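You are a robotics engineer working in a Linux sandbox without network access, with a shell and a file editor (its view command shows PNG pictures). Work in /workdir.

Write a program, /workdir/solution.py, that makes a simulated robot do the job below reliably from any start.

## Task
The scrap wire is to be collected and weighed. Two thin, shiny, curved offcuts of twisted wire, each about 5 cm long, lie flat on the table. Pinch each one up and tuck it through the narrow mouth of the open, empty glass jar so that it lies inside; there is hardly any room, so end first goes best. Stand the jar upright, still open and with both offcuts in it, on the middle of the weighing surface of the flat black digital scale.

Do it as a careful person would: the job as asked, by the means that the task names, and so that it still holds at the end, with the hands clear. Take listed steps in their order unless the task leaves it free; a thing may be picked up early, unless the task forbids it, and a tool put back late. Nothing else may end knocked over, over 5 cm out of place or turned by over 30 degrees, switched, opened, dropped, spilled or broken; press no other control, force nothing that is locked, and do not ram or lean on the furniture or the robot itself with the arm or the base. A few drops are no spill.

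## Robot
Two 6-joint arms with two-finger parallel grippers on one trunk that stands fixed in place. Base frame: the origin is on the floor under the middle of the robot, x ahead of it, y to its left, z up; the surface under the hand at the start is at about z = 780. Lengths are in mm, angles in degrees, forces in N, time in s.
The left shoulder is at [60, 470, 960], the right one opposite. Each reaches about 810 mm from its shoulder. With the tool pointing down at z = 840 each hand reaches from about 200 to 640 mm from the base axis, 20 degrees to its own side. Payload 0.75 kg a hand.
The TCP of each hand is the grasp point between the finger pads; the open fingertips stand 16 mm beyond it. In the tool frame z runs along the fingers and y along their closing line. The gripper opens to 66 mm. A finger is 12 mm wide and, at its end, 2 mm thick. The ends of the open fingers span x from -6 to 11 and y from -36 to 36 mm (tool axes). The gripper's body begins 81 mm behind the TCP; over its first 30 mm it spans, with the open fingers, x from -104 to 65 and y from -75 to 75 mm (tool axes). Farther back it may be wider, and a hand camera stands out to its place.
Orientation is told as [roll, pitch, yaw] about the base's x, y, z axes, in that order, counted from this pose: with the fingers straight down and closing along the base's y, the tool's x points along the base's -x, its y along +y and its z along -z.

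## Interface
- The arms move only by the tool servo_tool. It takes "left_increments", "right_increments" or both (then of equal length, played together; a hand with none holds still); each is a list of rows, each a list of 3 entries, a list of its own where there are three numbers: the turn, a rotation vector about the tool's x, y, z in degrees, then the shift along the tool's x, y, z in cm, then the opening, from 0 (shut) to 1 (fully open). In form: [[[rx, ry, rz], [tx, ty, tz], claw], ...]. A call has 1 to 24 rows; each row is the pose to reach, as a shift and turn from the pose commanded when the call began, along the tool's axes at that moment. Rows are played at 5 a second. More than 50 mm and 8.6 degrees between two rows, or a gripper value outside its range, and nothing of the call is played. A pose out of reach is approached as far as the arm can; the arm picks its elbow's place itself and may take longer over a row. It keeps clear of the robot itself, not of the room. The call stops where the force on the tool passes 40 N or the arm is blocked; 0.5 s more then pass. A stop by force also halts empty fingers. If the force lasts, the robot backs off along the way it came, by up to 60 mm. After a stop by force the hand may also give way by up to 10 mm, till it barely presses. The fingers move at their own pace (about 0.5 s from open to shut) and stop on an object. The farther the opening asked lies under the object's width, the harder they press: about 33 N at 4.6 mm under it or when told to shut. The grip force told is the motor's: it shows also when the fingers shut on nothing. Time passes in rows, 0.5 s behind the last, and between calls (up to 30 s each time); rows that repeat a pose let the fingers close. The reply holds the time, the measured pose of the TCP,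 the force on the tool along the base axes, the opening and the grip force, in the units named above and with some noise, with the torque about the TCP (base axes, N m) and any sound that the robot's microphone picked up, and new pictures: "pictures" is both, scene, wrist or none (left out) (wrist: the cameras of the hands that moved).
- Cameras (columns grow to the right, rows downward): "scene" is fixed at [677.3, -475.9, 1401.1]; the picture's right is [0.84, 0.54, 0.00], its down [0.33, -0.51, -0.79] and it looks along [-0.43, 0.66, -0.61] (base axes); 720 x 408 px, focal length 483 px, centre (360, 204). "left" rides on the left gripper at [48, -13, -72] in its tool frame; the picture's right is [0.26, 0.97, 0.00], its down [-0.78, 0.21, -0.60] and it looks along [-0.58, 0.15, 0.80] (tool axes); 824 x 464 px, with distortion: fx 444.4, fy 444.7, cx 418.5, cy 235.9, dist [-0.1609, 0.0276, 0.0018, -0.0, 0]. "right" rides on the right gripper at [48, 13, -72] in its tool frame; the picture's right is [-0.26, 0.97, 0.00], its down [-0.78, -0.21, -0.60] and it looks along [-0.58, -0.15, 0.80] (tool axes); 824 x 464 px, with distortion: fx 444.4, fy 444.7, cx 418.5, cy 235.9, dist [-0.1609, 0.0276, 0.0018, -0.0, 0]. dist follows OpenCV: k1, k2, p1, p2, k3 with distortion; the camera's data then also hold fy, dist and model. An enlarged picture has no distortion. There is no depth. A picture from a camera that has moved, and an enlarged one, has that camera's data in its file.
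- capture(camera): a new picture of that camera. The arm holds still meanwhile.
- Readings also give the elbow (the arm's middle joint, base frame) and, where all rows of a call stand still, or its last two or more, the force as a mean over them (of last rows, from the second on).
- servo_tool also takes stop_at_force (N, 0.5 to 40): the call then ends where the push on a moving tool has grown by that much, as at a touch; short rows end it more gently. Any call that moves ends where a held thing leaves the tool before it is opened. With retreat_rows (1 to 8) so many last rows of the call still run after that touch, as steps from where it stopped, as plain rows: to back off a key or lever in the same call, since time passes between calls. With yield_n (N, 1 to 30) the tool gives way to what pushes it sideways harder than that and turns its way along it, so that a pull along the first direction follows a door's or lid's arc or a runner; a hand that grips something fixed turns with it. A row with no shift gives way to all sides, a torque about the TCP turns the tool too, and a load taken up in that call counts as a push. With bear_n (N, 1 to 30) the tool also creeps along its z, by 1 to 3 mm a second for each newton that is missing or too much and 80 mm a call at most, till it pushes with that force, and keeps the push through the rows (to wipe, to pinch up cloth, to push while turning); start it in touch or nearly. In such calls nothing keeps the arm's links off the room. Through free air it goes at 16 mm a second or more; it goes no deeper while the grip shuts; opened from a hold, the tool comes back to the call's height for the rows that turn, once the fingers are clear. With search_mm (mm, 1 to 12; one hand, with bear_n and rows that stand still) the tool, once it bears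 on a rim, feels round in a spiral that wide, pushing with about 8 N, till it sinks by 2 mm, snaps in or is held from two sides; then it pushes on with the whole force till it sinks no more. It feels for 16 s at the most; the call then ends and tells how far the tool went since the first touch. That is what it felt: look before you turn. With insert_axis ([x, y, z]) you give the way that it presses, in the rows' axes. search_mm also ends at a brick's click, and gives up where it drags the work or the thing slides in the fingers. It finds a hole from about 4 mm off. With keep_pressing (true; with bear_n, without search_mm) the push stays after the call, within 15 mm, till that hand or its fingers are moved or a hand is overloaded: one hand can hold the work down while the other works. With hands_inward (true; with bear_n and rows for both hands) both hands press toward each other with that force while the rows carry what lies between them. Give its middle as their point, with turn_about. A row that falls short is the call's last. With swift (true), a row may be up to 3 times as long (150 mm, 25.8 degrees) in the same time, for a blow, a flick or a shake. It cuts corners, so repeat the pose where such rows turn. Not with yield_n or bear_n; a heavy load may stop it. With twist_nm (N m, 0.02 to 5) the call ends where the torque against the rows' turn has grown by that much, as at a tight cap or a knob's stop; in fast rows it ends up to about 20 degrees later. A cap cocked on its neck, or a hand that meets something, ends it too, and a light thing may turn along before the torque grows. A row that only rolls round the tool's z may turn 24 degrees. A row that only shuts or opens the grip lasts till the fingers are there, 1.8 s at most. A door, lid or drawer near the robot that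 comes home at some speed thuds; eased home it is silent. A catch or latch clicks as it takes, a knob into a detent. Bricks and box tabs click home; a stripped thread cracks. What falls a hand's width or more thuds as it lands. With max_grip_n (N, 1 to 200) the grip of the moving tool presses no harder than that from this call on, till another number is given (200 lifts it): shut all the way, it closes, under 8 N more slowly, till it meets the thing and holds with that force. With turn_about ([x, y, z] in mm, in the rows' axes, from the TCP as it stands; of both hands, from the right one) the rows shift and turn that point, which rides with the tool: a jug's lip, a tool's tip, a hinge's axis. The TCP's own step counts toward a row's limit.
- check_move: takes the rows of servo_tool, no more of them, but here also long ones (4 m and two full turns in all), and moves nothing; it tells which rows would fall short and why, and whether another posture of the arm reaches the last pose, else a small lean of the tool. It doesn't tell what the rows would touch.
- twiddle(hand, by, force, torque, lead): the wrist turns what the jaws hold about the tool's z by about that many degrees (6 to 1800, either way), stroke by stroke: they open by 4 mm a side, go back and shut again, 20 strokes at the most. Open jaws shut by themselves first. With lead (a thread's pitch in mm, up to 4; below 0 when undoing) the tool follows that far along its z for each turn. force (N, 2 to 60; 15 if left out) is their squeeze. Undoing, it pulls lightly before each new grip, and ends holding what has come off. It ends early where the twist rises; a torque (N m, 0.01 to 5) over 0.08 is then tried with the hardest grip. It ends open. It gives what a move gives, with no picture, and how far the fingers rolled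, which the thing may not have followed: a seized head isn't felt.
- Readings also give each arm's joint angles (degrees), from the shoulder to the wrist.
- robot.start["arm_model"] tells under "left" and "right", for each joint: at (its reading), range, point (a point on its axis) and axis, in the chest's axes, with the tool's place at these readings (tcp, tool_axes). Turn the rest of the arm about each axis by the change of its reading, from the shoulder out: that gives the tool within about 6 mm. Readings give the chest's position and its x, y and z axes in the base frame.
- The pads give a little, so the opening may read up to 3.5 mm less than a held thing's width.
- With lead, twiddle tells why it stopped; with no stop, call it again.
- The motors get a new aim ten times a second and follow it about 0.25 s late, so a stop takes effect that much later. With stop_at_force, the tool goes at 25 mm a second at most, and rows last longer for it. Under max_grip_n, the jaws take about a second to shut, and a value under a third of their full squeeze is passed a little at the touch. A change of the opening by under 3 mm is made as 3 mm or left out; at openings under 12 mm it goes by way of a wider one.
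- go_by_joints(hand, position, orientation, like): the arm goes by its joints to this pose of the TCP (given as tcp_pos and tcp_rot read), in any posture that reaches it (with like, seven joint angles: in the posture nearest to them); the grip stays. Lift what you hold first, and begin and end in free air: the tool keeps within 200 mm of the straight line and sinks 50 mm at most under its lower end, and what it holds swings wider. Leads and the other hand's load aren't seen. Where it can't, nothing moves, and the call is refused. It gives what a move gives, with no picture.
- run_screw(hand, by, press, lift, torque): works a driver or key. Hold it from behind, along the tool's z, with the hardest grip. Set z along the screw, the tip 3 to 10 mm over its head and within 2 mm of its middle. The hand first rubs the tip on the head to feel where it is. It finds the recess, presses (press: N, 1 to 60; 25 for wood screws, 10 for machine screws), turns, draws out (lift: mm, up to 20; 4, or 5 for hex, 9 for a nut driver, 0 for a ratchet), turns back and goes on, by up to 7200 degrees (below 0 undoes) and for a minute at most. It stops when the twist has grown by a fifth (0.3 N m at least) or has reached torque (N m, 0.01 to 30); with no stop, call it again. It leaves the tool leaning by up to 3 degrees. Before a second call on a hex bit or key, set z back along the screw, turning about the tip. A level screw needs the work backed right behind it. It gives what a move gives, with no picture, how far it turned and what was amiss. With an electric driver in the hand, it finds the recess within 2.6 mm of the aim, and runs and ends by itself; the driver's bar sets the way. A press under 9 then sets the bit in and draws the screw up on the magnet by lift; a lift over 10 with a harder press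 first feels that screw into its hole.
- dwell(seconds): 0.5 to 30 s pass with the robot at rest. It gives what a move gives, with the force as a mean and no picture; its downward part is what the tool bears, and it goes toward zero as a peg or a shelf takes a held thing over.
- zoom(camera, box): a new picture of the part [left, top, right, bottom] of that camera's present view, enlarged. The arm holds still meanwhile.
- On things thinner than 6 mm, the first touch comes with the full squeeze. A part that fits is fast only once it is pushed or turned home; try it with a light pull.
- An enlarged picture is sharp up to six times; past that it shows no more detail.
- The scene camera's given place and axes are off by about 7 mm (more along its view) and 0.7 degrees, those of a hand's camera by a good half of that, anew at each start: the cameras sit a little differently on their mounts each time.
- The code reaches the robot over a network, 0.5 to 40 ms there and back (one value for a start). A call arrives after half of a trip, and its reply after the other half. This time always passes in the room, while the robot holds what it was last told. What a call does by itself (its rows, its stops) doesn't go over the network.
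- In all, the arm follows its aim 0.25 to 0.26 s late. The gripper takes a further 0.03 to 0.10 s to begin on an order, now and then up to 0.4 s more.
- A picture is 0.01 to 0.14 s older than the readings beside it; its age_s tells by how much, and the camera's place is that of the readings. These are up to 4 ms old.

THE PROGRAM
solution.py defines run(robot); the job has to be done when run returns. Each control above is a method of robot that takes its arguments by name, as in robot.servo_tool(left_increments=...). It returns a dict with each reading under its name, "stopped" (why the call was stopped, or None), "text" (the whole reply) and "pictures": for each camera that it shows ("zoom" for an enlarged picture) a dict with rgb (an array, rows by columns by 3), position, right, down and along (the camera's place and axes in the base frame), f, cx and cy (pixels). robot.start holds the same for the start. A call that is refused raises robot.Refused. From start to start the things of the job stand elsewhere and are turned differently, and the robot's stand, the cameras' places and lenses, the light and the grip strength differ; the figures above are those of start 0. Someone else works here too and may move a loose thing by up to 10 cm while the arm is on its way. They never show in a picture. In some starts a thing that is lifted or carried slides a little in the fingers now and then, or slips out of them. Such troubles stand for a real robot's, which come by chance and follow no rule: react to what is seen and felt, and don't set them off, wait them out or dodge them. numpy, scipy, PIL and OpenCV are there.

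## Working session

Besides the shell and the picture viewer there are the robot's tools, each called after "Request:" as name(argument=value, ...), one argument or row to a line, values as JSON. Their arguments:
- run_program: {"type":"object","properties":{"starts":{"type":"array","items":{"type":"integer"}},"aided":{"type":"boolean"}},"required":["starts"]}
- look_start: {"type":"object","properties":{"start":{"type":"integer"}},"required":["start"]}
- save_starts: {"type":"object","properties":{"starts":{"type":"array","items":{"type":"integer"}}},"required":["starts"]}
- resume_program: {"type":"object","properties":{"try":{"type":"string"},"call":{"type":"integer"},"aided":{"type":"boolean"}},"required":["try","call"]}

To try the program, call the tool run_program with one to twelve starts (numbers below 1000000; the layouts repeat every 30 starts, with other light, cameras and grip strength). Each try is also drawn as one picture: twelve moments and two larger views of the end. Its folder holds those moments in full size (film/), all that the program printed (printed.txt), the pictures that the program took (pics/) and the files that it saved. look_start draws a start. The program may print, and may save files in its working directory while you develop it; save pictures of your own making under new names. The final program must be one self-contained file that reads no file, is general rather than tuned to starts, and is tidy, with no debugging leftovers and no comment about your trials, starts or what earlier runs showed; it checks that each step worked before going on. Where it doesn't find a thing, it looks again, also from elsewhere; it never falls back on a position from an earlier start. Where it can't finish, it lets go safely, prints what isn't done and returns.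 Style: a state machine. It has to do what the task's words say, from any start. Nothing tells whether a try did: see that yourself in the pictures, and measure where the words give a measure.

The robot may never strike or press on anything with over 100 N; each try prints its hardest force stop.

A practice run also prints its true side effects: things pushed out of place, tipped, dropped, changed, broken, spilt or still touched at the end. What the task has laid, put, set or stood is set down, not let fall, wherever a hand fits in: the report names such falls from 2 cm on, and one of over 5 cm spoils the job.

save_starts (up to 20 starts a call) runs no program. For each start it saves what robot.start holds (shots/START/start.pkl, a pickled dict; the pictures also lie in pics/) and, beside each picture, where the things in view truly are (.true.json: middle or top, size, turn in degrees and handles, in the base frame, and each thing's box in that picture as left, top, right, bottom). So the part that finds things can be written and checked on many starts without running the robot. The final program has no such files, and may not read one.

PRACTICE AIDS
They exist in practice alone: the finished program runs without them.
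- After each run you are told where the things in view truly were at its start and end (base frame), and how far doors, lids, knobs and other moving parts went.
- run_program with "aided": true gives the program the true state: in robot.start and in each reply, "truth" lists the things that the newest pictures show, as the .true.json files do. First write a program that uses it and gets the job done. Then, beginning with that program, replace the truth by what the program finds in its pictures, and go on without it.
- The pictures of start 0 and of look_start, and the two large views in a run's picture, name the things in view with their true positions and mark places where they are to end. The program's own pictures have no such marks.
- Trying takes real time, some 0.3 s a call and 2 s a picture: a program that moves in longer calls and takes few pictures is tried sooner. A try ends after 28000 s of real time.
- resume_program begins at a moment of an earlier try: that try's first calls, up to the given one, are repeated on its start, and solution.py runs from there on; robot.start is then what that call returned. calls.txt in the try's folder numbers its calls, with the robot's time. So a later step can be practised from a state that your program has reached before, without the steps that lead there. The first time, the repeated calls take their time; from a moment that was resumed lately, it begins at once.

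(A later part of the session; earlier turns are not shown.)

```bash
cd /workdir; wc -l src/*.py; cat build.sh; cat src/a_head.py src/b_geo.py src/c_arm.py
```

```text
   54 src/a_head.py
   69 src/b_geo.py
  178 src/c_arm.py
  188 src/d_view.py
  326 src/e_find.py
  300 src/f_plan.py
  407 src/g_job.py
 1522 total
#!/bin/bash
cd /workdir
if [ "$1" = final ]; then cat src/*.py > solution.py; else cat src/*.py dev/logging_.py dev/hook.py > solution.py; fi
python -m py_compile solution.py && rm -rf __pycache__
"""Tuck two wire offcuts into the glass jar and stand the jar on the scale.

The arms first learn their own joint and camera errors from the grain of the
table.  A state machine then does the job, looking afresh before every grasp
and release, and checking each step before it goes on.  Lengths are in mm and
angles in degrees; places are in the base frame.
"""
import copy
import itertools
from collections import Counter
from contextlib import suppress
from dataclasses import dataclass, replace
from enum import Enum, auto

import cv2
import numpy as np
from scipy.spatial.transform import Rotation

TABLE = 780.0
TABLE_HUE = np.array([1.88, 1.0, 0.70])  # the wood's red, green and blue in balanced light
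UP = np.array([0.0, 0.0, 1.0])
TOOL_DOWN = np.diag([-1.0, 1.0, -1.0])
FULL_GAP = 66.0
TIP = np.array([3.5, 0.0, 16.0])        # middle of the fingertips, tool frame

# Corners of one finger in the tool frame, with y counted outward from its pad.
FINGER = np.array([[x, y, z] for z, xs, ys in ((16, (-2, 9), (0, 2)), (-34, (-22, 22), (3, 25)),
                                              (-50, (-29, 31), (4, 27)), (-74, (-22, 22), (6, 27)))
                   for x in xs for y in ys], float)

# The rail, the camera and the motor side of the gripper's body: x, y and z ranges.
BODY_BOXES = [((-26, 26), (-75, 75), (-74, -112)), ((30, 68), (-34, 34), (-70, -112)),
              ((-42, -30), (-32, 32), (-84, -130)), ((-112, -50), (-32, 32), (-94, -130))]
STAND_X, STAND_Z = 205.0, 840.0         # front edge and top of the robot's own stand
TRAVEL_Z = TABLE + 155                  # the TCP passes over the jar at this height
LOOK_GAP, PINCH_GAP, RELEASE_GAP = 34.0, 18.0, 12.0
LOOK_RISE = 14.0                        # the last look at an offcut is from this far over the pinch
RIM_MARGIN = 5.0                        # kept between the fingers and the jar's rim

WIRE_HALF, WIRE_BOW = 22.0, 14.0        # half chord and bow of an offcut
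WIRE_Z = TABLE + 1.5
JAR_RADIUS, JAR_HEIGHT = 31.0, 93.0
JAR_PROFILE = [(31, 10), (31, 22), (31, 34), (31, 46), (31, 58), (23, 83), (23, 89)]     # radius and height
MOUTH_RADIUS = 22.0
RING_RADIUS, RING_HEIGHT = 24.25, 78.0  # the gold ring at the foot of the jar's neck
LID_RADIUS, LID_HEIGHT = 26.0, 15.0
SCALE_HALF, SCALE_CORNER, SCALE_HEIGHT = np.array([110.0, 85.0]), 20.0, 18.0
DISPLAY_HALF, DISPLAY_AT = np.array([12.0, 30.0]), -86.0
PAN_AT = 18.0                           # middle of the surface that the display leaves free

# The least scores at which a thing counts as seen.
JAR_SURE, FALLEN_SURE, SCALE_SURE = 0.26, 1.05, 0.30
WIRE_SURE, WIRE_MAYBE, INSIDE_SURE = 0.28, 0.12, 0.45


# ---------------------------------------------------------------- geometry

def turn(axis, angle):
    """Rotation matrices about the x (0), y (1) or z (2) axis."""
    angle = np.radians(np.asarray(angle, float))
    i, j = (axis + 1) % 3, (axis + 2) % 3
    m = np.zeros(angle.shape + (3, 3))
    m[..., axis, axis] = 1
    m[..., i, i] = m[..., j, j] = np.cos(angle)
    m[..., j, i] = np.sin(angle)
    m[..., i, j] = -np.sin(angle)
    return m


def rotation(vector):
    return Rotation.from_rotvec(vector, degrees=True).as_matrix()


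def rotation_vector(matrix):
    return Rotation.from_matrix(matrix).as_rotvec(degrees=True)


def inverse(matrix):
    return np.swapaxes(matrix, -1, -2)


def apply(matrix, vector):
    return np.einsum("...ij,...j->...i", matrix, vector)


def tool_axes(heading, lean, roll=0.0):
    """Fingers that lean from straight down towards a heading, then rolled."""
    return turn(2, heading) @ turn(1, -np.asarray(lean)) @ TOOL_DOWN @ turn(2, roll)


def wrap(angle):
    return (np.asarray(angle) + 180.0) % 360.0 - 180.0


def bearing(vector):
    return np.degrees(np.arctan2(vector[..., 1], vector[..., 0]))


def tilt_of(way):
    """How far a unit vector is from straight up."""
    return np.degrees(np.arccos(np.clip(way[..., 2], -1, 1)))


def unit(heading):
    return turn(2, heading)[..., 0]


def length(vector):
    return np.linalg.norm(vector, axis=-1)


def at_height(point, z):
    return np.array([point[0], point[1], z], float)


def placed(points, place, axes):
    """Tool points in the base frame, for one pose or many."""
    return np.asarray(place)[..., None, :] + points @ inverse(axes)


def choices(*ranges):
    """All combinations of some values, one flat array for each range."""
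    return [part.ravel() for part in np.meshgrid(*(np.array(r, float) for r in ranges))]

# -------------------------------------------------------------------- arms

class Blocked(Exception):
    """A move was stopped, or its goal can't be reached."""


class Arm:
    """One arm, steered in joint space with its friction and errors made up for."""

    JOINTS = [0, 1, 3, 4, 5, 6]
    PARK = np.array([0.0, -10.0, 95.0, 0.0, 90.0, 0.0])
    # Expected size of the errors: joint zeros, camera shift and turn, base shift and tilt.
    ERROR_SPREAD = np.r_[2, 2, 2, 5, 3, 4, [4] * 3, [0.4] * 3, [6] * 3, [0.4] * 2]

    def __init__(self, robot, side):
        self.robot, self.side = robot, side
        self._read_model(robot.start)
        self.error = np.zeros(len(self.ERROR_SPREAD))
        # How far the command has to lead each joint, going up and going down.
        self.lead = {1: np.array([0.2, 0.0, 0.2, 0.25, 0.25, 0.25]),
                     -1: np.array([-0.2, -2.3, -0.9, -0.25, -0.25, -0.25])}
        self.opening = FULL_GAP
        self.colour_gain = np.ones(3, np.float32)
        self._read(robot.start)
        self.command = self.q.copy()
        self.lens = View(self, robot.start["pictures"][side])

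    def _read_model(self, start):
        model = start["arm_model"][self.side]
        points = np.array(model["point"])[self.JOINTS]
        axes = np.array(model["axis"])[self.JOINTS]
        self.limits = np.array(model["range"])[self.JOINTS]
        self.shoulder = points[1] + start["chest position"]
        spin = np.sign(axes[0, 2])
        self.signs = np.array([spin, 1, 1, spin, 1, spin])
        at = np.array(model["at"])[self.JOINTS] * self.signs
        self.upper = (turn(2, at[0]) @ turn(1, at[1])).T @ (points[2] - points[1]) * [1, 0, 1]
        self.forearm = length(points[4] - points[2])
        self.hand = length(model["tcp"] - points[4])

    def _read(self, reply):
        """Take the readings; the pose tells the joints finer than they are read."""
        told = np.array(reply[self.side + "_joint angles"])[self.JOINTS]
        roll, pitch, yaw = reply[self.side + "_tcp_rot"]
        axes = turn(2, yaw) @ turn(1, pitch) @ turn(0, roll) @ TOOL_DOWN
        finer = self.read_joints(np.array(reply[self.side + "_tcp_pos"]), axes)
        self.q = finer if np.abs(finer - told).max() < 0.5 else told
        self.gap = reply[self.side + "_finger_gap"]

    # Kinematics.  "Read" poses are the motors' idea; the others are corrected.

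    def read_pose(self, q):
        a = np.moveaxis(np.asarray(q) * self.signs, -1, 0)
        upper = turn(2, a[0]) @ turn(1, a[1])
        fore = upper @ turn(1, a[2])
        axes = fore @ turn(2, a[3]) @ turn(1, a[4]) @ turn(2, a[5])
        return (self.shoulder + upper @ self.upper + self.forearm * fore[..., 2]
                + self.hand * axes[..., 2]), axes

    def read_joints(self, place, axes):
        """Joints for a read pose, elbow up and wrist bent down; NaN out of reach."""
        wrist = place - self.hand * axes[..., 2] - self.shoulder
        span, upper = length(wrist), length(self.upper)
        crook = np.degrees(np.arctan2(self.upper[0], self.upper[2]))
        with np.errstate(invalid="ignore"):
            rise = np.degrees(np.arccos((span**2 + upper**2 - self.forearm**2) / (2 * span * upper)))
            bend = np.degrees(np.arccos((span**2 - upper**2 - self.forearm**2) / (2 * self.forearm * upper)))
        yaw = bearing(wrist)
        lift = np.degrees(np.arccos(wrist[..., 2] / span)) - rise - crook
        rest = inverse(turn(2, yaw) @ turn(1, lift + bend + crook)) @ axes
        return np.stack([yaw, lift, bend + crook, bearing(rest[..., :, 2]),
                         np.degrees(np.arccos(np.clip(rest[..., 2, 2], -1, 1))),
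                         bearing(rest[..., 2, :] * [-1, 1, 1])], -1) * self.signs

    def pose(self, q=None, error=None):
        """True place and axes of the TCP."""
        error = self.error if error is None else error
        place, axes = self.read_pose((self.q if q is None else q) + error[:6])
        tilt = rotation(np.r_[error[15:17], 0])
        return (place - self.shoulder) @ tilt.T + self.shoulder + error[12:15], tilt @ axes

    def joints(self, place, axes):
        """Joint readings at which the TCP truly has this pose."""
        tilt = rotation(np.r_[self.error[15:17], 0])
        place = (place - self.shoulder - self.error[12:15]) @ tilt + self.shoulder
        return self.read_joints(place, tilt.T @ axes) - self.error[:6]

    def room(self, q):
        """Degrees left to the nearest limit, stretched elbow or straight wrist."""
        low = np.maximum(self.limits[:, 0] + 3, [-120, -60, 30, -100, 12, -180])
        high = np.minimum(self.limits[:, 1] - 3, [120, 90, 150, 100, 180, 180])
        return np.nan_to_num(np.minimum(q - low, high - q).min(-1), nan=-99.0)

    def heading_to(self, point):
        return bearing(point - self.shoulder)

    def room_at(self, place, axes):
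        return self.room(self.joints(place, axes))

    def raised(self, place, axes, z=TRAVEL_Z):
        """The TCP's place straight up at height z, drawn in where the arm is too short."""
        place = place + np.maximum(z - place[..., 2:], 0) * UP
        wrist = place - self.hand * axes[..., 2] - self.shoulder
        reach = np.sqrt((length(self.upper) + self.forearm - 24)**2 - wrist[..., 2]**2)
        return place - np.maximum(length(wrist[..., :2]) - reach, 0)[..., None] * unit(bearing(wrist))

    # Motion.

    def sync(self):
        """Tell the pose outright, so that the command is known again."""
        place, axes = self.read_pose(self.q)
        angles = Rotation.from_matrix(axes @ TOOL_DOWN).as_euler("xyz", degrees=True)
        self.command = self.q.copy()
        self._read(self.robot.go_by_joints(hand=self.side, position=place.tolist(),
                                           orientation=angles.tolist(),
                                           like=np.insert(self.q, 2, 0.0).tolist()))

    def _play(self, commands, **options):
        for first in range(0, len(commands), 24):
            part = np.array(commands[first:first + 24])
            origin, frame = self.read_pose(self.command)
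            places, axes = self.read_pose(part)
            rows = [[spin.tolist(), shift.tolist(), self.opening / FULL_GAP] for spin, shift
                    in zip(rotation_vector(frame.T @ axes), (places - origin) @ frame / 10)]
            reply = self.robot.servo_tool(**{self.side + "_increments": rows}, **options)
            self._read(reply)
            self.command = part[-1]
            if reply["stopped"] or "out of reach" in reply["text"]:
                self.command = self.q.copy()
                raise Blocked(reply["stopped"] or "out of reach")

    def _fill(self, start, end, step):
        """Commands from start to end, at most step mm and 8 degrees apart."""
        places, axes = self.read_pose(np.linspace(start, end, 41))
        spins = length(rotation_vector(inverse(axes[:-1]) @ axes[1:]))
        rows = 40 * max(length(np.diff(places, axis=0)).max() / step, spins.max() / 8)
        return list(np.linspace(start, end, int(rows) + 2)[1:])

    def follow(self, path, step=35.0, learn=True):
        """Go through joint postures, each joint's command leading it by its friction."""
        path = np.clip(path, self.limits[:, 0] + 1, self.limits[:, 1] - 1)
        commands, command, before = [], self.command, self.q
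        far = np.abs(path[-1] - self.q) > 1.5
        for q in path:
            way = np.where(np.abs(q - before) > 0.1, np.sign(q - before), 0)
            aim = np.where(way == 0, command, q + np.where(way > 0, self.lead[1], self.lead[-1]))
            commands += self._fill(command, aim, step)
            command, before = aim, np.where(way == 0, before, q)
        self._play(commands + commands[-1:])
        if learn:
            for sense, lead in self.lead.items():
                lead += np.where((way == sense) & far, np.clip(0.6 * (path[-1] - self.q), -0.3, 0.3), 0)

    def slide(self, place, axes=None, step=15.0, within=None, learn=True):
        """Go in a straight line to a true pose of the TCP."""
        here, now = self.pose()
        spin = rotation_vector(now.T @ (now if axes is None else axes))
        share = np.linspace(0, 1, int(length(place - here) / step) + 2)[1:, None]
        path = self.joints(here + share * (place - here), now @ rotation(share * spin))
        if self.room(path).min() < -6:
            raise Blocked("out of reach")
        self.follow(path, 45.0, learn)
        for _ in range(3):
            if within and length((self.pose()[0] - place)[:2]) > within:
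                self.follow([path[-1]])

    def grip(self, opening, press=0.0):
        """Move the fingers, the joints keeping only a share of their present push."""
        ease = self.q + (self.lead[1] + self.lead[-1]) / 2
        hold = ease + press * (self.command - ease)
        self._play(self._fill(self.command, hold, 30))
        self.opening = opening
        self._play([hold] * 4)

    def look(self):
        return View(self, self.robot.capture(camera=self.side)["pictures"][self.side])
```

```bash
cd /workdir; cat src/g_job.py
```

```text
# ----------------------------------------------------------------- the job

class State(Enum):
    CALIBRATE = auto()
    SURVEY = auto()
    COUNT = auto()
    CHOOSE = auto()
    APPROACH = auto()
    PINCH = auto()
    LIFT = auto()
    AIM = auto()
    TUCK = auto()
    LAY_DOWN = auto()
    CHECK_SCALE = auto()
    GRASP_JAR = auto()
    CARRY = auto()
    INSPECT = auto()
    RECOVER = auto()
    GIVE_UP = auto()
    WITHDRAW = auto()
    END = auto()


# How often a state may come round before the job is given up.
PATIENCE = {state: 24 for state in State} | {State.CALIBRATE: 4, State.SURVEY: 14, State.CHOOSE: 48}

# Left-hand poses that sweep the table: TCP place, swing from the arm's heading, lean, roll.
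SWEEP = [(520, 160, 1020, 0, 20, 160), (460, 280, 980, 0, 15, 90), (320, 220, 1020, 0, 0, 40),
         (280, 100, 1020, 0, 0, -20), (300, 70, 1020, -70, 25, -120), (350, 25, 980, 80, 25, -40),
         (440, 130, 1020, 0, 38, -160)]


class Job:
    """Each state is the method of its name, which returns the next state."""

    def __init__(self, robot):
        self.robot = robot
        self.arms = [Arm(robot, "left"), Arm(robot, "right")]
        self.arm = self.arms[0]                 # the arm at work; the other one is parked
        self.bench = None
        self.views = []                         # a fresh sweep, not yet surveyed
        self.sweeps = self.vain_searches = 0
        self.wire = self.grip = self.held = self.hang = None
        self.misses = []                        # the tool's axes at pinches tried in vain
        self.move = None                        # where the jar is to go
        self.foot = self.up = None              # the held jar's foot and axis, tool frame
        self.inside = 0
        self.on_scale = False

    def run(self):
        state, visits = State.CALIBRATE, Counter()
        while state is not State.END:
            visits[state] += 1
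            if visits[state] > PATIENCE[state]:
                state = State.GIVE_UP
            try:
                state = getattr(self, state.name.lower())()
            except (Blocked, self.robot.Refused) as trouble:
                print(f"Trouble in {state.name}: {trouble}")
                state = {State.GIVE_UP: State.WITHDRAW, State.WITHDRAW: State.END}.get(state, State.RECOVER)
        if self.inside < 2:
            print(f"Not done: only {self.inside} of the 2 offcuts were seen in the jar.")
        if not self.on_scale:
            print("Not done: the jar was not seen standing on the middle of the scale.")

    # Moving.

    def travel(self, arm, goal):
        """Take an arm to a posture by way of a safe height, with the other arm out of its way."""
        if arm is not self.arm and np.abs(self.arm.q - Arm.PARK).max() > 5:
            self.park(self.arm)
        self.arm = arm
        ends = []
        for q in (arm.q, goal):
            place, axes = arm.pose(q)
            share = np.linspace(0, 1, 4 if place[2] < TRAVEL_Z - 20 else 1)[:, None]
            ends.append(arm.joints(place + share * (arm.raised(place, axes) - place), axes))
        rise, fall = list(ends[0]), list(ends[1][::-1])
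        for lift in (0, 3, 6, 10, 15, 20):
            arch = np.linspace(rise[-1], fall[0], 25)
            arch[:, 1] -= lift * np.sin(np.linspace(0, np.pi, 25))
            lowest = placed(np.vstack([BODY, finger_points(arm.gap)]), *arm.pose(arch))[..., 2].min(1)
            if lowest.min() > min(TRAVEL_Z - 20, lowest[0], lowest[-1]) - 3:
                break
        path = np.array(rise[1:] + list(arch[4:-1:4]) + fall)
        if not np.isfinite(path).all():
            raise Blocked("out of reach")
        arm.follow(path)

    def park(self, arm):
        self.travel(arm, Arm.PARK)
        arm.sync()

    def lay_wire(self, spot):
        """Lay the held offcut flat on the table."""
        arm = self.arm
        place, axes = self.grip.pose(spot)
        self.travel(arm, arm.joints(place + 22 * UP, axes))
        arm.slide(place - 2 * UP, axes, step=5, learn=False)
        arm.grip(PINCH_GAP)
        arm.slide(place + 22 * UP, axes, learn=False)

    def put_jar(self, goal, like):
        """Carry the held jar to a goal, making up for the arm's droop, and set it down there."""
        arm = self.arm
        place, axes = arm.pose()
        feet, way = jar_way(place + axes @ self.foot, axes @ self.up, axes, goal, like)
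        places, last = feet - way @ self.foot, way[-1]
        path, end = arm.joints(places, way), goal.place - last @ self.foot
        if arm.room(path).min() < -6:
            raise Blocked("out of reach")
        arm.slide(places[0], axes, step=8, learn=False)
        arm.follow(path + (path[0] - arm.q) * [0, 1, 1, 0, 0, 0], learn=False)
        arm.slide(places[-1], last, within=2)
        arm.slide(end - 4 * UP, last, step=3, learn=False)
        if not self.holds_jar():
            raise Blocked("the jar is no longer held")
        arm.grip(FULL_GAP)
        arm.slide(end + 40 * UP, last, step=8, learn=False)
        self.bench.jar = goal

    def let_go(self):
        """Open the fingers; a jar that is still held is first lowered on to what is under it."""
        arm = self.arm
        if self.holds_jar():
            place, axes = arm.pose()
            floor = TABLE + heel(tilt_of(axes @ self.up))
            with suppress(Blocked):
                arm.slide(at_height(place, floor - (axes @ self.foot)[2]), step=3, learn=False)
        arm.grip(FULL_GAP if arm.gap > 35 else max(arm.gap, PINCH_GAP))

    # Looking and feeling.

    def look_at(self, point, distance, arms=None, side=None):
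        """A list with a picture from above a point, or an empty one if no arm gets there."""
        plan = plan_view(arms or self.arms, point, distance, self.bench, side)
        if plan is None:
            return []
        arm, q = plan
        if arm.opening > 0:
            arm.opening = FULL_GAP
        self.travel(arm, q)
        return [arm.look()]

    def sweep(self):
        """Pictures of the whole table from both hands, each time from somewhat different places."""
        shift = min(self.sweeps, 1) * 20 * unit(137.5 * self.sweeps)
        self.sweeps += 1
        views = []
        for arm in self.arms:
            mirror = np.sign(arm.shoulder[1])
            for x, y, z, swing, lean, roll in SWEEP:
                place = np.array([x, mirror * y, z], float)
                axes = tool_axes(arm.heading_to(place) + mirror * swing, lean, mirror * roll)
                if arm.room_at(place + shift, axes) > 8:
                    place += shift
                arm.opening = FULL_GAP
                self.travel(arm, arm.joints(place, axes))
                views.append(arm.look())
        return views

    def sees_jar(self, views, reach, around=None):
        """Whether the jar shows within reach of a place, its last one unless told; notes where."""
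        if not views:
            return False
        last = self.bench.jar
        if last.tilt:
            return jar_judge(views)(last.place[None], last.axes[None])[0] > 0.8 * FALLEN_SURE
        grid = Grid.around(last.place if around is None else around, reach + 30, 1.0)
        jar = find_jar(views, grid, last.place[2])
        sure = jar.score > (JAR_SURE / 2 if length(jar.place - last.place) < 5 else JAR_SURE)
        if sure:
            self.bench.jar = jar
        return sure

    def sees_scale(self):
        """Whether the scale still stands where it did; a sweep that shows otherwise is kept."""
        scale = self.bench.scale
        if scale_fits(self.look_at(scale.place, 300), scale):
            return True
        views = self.sweep()
        self.views = [] if scale_fits(views, scale) else views
        return not self.views

    def offcuts_in_jar(self, expected):
        """How many offcuts show in the jar, from more sides if too few do; None without a jar."""
        counts = []
        for side, distance in ((None, 135), (None, 160), (0, 160), (120, 160), (240, 160)):
            views = self.look_at(self.bench.jar.place + JAR_HEIGHT * UP, distance, side=side)
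            if self.sees_jar(views, 100):
                counts.append(sum(wire.score > INSIDE_SURE for wire in wires_in_jar(*views, self.bench.jar)))
                if counts[-1] >= expected:
                    break
        return max(counts, default=None)

    def holds_wire(self):
        return self.arm.opening == 0 and 0.7 < self.arm.gap < 8

    def holds_jar(self):
        return self.arm.opening == 0 and self.arm.gap > 35

    def pan(self):
        return Found(self.bench.scale.world([PAN_AT, 0, 0]), 0.0, 1.0)

    def easiest_pinch(self, bench):
        plans = [(pinch, wire) for wire in bench.wires
                 if (pinch := plan_pinch(self.arms, wire, bench, self.misses))]
        return min(plans, key=lambda plan: plan[0].cost, default=(None, None))

    # States.

    def calibrate(self):
        for arm in self.arms:
            self.park(arm)
        self.views = self.sweep()
        misfit, used = calibrate(self.arms, self.views)
        return State.SURVEY if misfit < 1 and len(used) >= 8 else State.CALIBRATE

    def survey(self):
        """Find everything afresh; each likely offcut is made sure of from close by."""
        views, self.views = self.views or self.sweep(), []
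        table = Grid((220, -380), (660, 480), 1.5)
        scale = find_scale(views, Grid((200, -200), (680, 560), 3))
        jar = find_jar_anyhow(views, table, scale)
        if jar is None or scale.score < SCALE_SURE:
            return State.SURVEY
        self.bench = bench = Bench(jar, find_lid(views, table), scale, [])
        side = 137.5 * self.sweeps if self.vain_searches else None
        for hint in find_wires(views, Grid((220, -380), (660, 320), 0.8), 6):
            if len(bench.wires) + self.inside < 2 and hint.score > WIRE_MAYBE:
                close = self.look_at(hint.place, 200, side=side) or self.look_at(hint.place, 200) or views
                wire, = find_wires(close, Grid.around(hint.place, 45, 0.8), 1)
                new = all(length(wire.place - other.place) > 5 for other in bench.wires)
                if new and wire.score > WIRE_SURE and not within_jar(wire.place, jar):
                    bench.wires.append(replace(wire, views=tuple(close)))
        self.vain_searches = 0 if bench.wires else self.vain_searches + 1
        return State.CHOOSE if jar.tilt else State.COUNT

    def count(self):
        expected = 2 - len(self.bench.wires)
        seen = self.offcuts_in_jar(expected)
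        if seen is None:
            return State.SURVEY
        self.inside = min(seen, expected)
        return State.CHOOSE

    def choose(self):
        """Decide what comes next: a fallen jar first, an offcut while any is left, then the scale."""
        bench = self.bench
        if bench.jar.tilt:
            self.move = plan_righting(self.arms, bench)
            return State.GRASP_JAR if self.move else State.GIVE_UP
        if bench.wires:
            self.grip, self.wire = self.easiest_pinch(bench)
            cost = self.grip.cost if self.grip else np.inf
            if cost > 7 and (move := plan_shift(self.arms, bench)):
                then, _ = self.easiest_pinch(replace(bench, jar=move.goal))
                if then and then.cost + 3 < cost:
                    self.move = move
                    return State.GRASP_JAR
            return State.APPROACH if self.grip else State.GIVE_UP
        if self.inside < 2 and self.vain_searches < 3:
            return State.SURVEY
        if length(bench.jar.place - self.pan().place) < 6:
            return State.INSPECT
        self.move = plan_carry(self.arms, self.pan(), bench) or plan_shift(self.arms, bench)
        return State.CHECK_SCALE if self.move else State.GIVE_UP

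    def approach(self):
        """Come down over the offcut, having looked that the jar isn't in the way."""
        arm, wire, before = self.grip.arm, self.wire, self.bench.jar.place
        place, axes = self.grip.pose(wire)
        self.misses.append(axes)
        arm.opening = LOOK_GAP
        self.travel(arm, arm.joints(arm.raised(place, axes), axes))
        high = arm.look()
        if self.sees_jar([high], 150, wire.place) and length(self.bench.jar.place - before) > 10:
            return State.COUNT
        arm.slide(place + LOOK_RISE * UP, axes, step=30)
        seen, = find_wires([*wire.views, high, arm.look()], Grid.around(wire.place, 45, 0.8), 1)
        if seen.score < WIRE_SURE or length(seen.world(WIRE) - wire.world(WIRE)).max() > 6:
            return State.SURVEY
        wire.place, wire.heading = seen.place, seen.heading
        return State.PINCH

    def pinch(self):
        """Close the fingers on the offcut with their tips bearing on the table."""
        arm = self.arm
        place, axes = self.grip.pose(self.wire)
        self.held = self.grip.held()
        arm.opening = PINCH_GAP
        arm.slide(place + 8 * UP, axes, within=2.5)
        arm.slide(place - 6 * UP, axes, step=4, learn=False)
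        arm.grip(0, press=0.8)
        return State.LIFT

    def lift(self):
        """Raise the offcut off the table, and see how it sits in the fingers."""
        arm = self.arm
        place, axes = arm.pose()
        arm.slide(at_height(place, max(place[2], TABLE + 38)), axes, step=8, learn=False)
        if not self.holds_wire():
            return State.RECOVER
        self.misses.clear()
        self.held = find_held(arm.look(), self.held)
        return State.AIM

    def aim(self):
        """Turn the offcut end down near the jar, and look where the jar stands now."""
        arm, bench = self.arm, self.bench
        bench.wires = [wire for wire in bench.wires if wire is not self.wire]
        self.hang = hang = plan_tuck(arm, self.held, bench)
        if hang is None:
            return State.LAY_DOWN
        before = bench.jar.place
        self.travel(arm, plan_sighting(arm, before + hang.offset + hang.hover * UP, hang.axes, bench.jar))
        if not self.holds_wire():
            return State.RECOVER
        if self.sees_jar([arm.look()], 110):
            return State.TUCK if length(bench.jar.place - before) < 8 else State.AIM
        if self.sees_jar(self.look_at(before + RING_HEIGHT * UP, 260, [arm]), 130):
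            return State.AIM
        return State.LAY_DOWN

    def tuck(self):
        """Lower the offcut through the mouth, and let go only if the jar is still under it."""
        arm, bench, hang = self.arm, self.bench, self.hang
        place = bench.jar.place + hang.offset
        arm.slide(place + hang.hover * UP, hang.axes, within=2.5)
        arm.slide(place, hang.axes, step=8)
        views = [arm.look()]
        there = self.sees_jar(views, 20) or ring_in_view(views, bench.jar.place)[0] < 0.35
        centred = length((bench.jar.place + hang.offset - arm.pose()[0])[:2]) < 5
        if there and centred and self.holds_wire():
            arm.grip(RELEASE_GAP)
        arm.slide(place + hang.hover * UP, hang.axes)
        if self.holds_wire():
            return State.AIM
        arm.opening = FULL_GAP
        return State.COUNT

    def lay_down(self):
        self.lay_wire(plan_laying(self.grip, self.wire, self.bench))
        return State.SURVEY

    def check_scale(self):
        return State.GRASP_JAR if self.sees_scale() else State.SURVEY

    def grasp_jar(self):
        arm, bench, axes = self.move.arm, self.bench, self.move.first
        planned = neck_grip(bench.jar, axes)
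        arm.opening = FULL_GAP
        self.travel(arm, arm.joints(planned + 45 * UP, axes))
        if not self.sees_jar([arm.look()], 100):
            return State.SURVEY
        place = neck_grip(bench.jar, axes)
        if length(place - planned) > 8:
            return State.CHOOSE
        arm.slide(place + (24 + heel(bench.jar.tilt) / 2) * UP, axes, within=1.5)
        arm.slide(place, axes, step=6)
        place, axes = arm.pose()
        self.foot, self.up = axes.T @ (bench.jar.place - place), axes.T @ bench.jar.axes[:, 2]
        self.on_scale = False
        arm.grip(0)
        return State.CARRY if self.holds_jar() else State.RECOVER

    def carry(self):
        self.put_jar(self.move.goal, self.move.last)
        self.vain_searches = min(self.vain_searches, 2)     # the jar may have hidden an offcut
        return State.SURVEY if self.move.goal.tilt else State.COUNT

    def inspect(self):
        """The jar has been seen on the pan's place; that holds if the scale hasn't moved."""
        self.on_scale = self.sees_scale()
        return State.WITHDRAW if self.on_scale else State.SURVEY

    def recover(self):
        """Go on with a held offcut and put a held jar back; else let go, draw back and look again."""
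        arm = self.arm
        if self.holds_wire():
            return State.LIFT
        if self.holds_jar() and self.move.goal is not self.bench.jar:
            self.move = replace(self.move, goal=self.bench.jar, last=self.move.first)
            return State.CARRY
        self.let_go()
        self.park(arm)
        return State.SURVEY if self.bench else State.CALIBRATE

    def give_up(self):
        """Put what is still held back where it was taken from."""
        if self.holds_jar():
            self.put_jar(self.bench.jar, self.move.first)
        elif self.holds_wire():
            self.lay_wire(self.wire)
        return State.WITHDRAW

    def withdraw(self):
        if self.holds_jar():
            self.let_go()
        self.travel(self.arm, Arm.PARK)
        return State.END


def run(robot):
    Job(robot).run()
```

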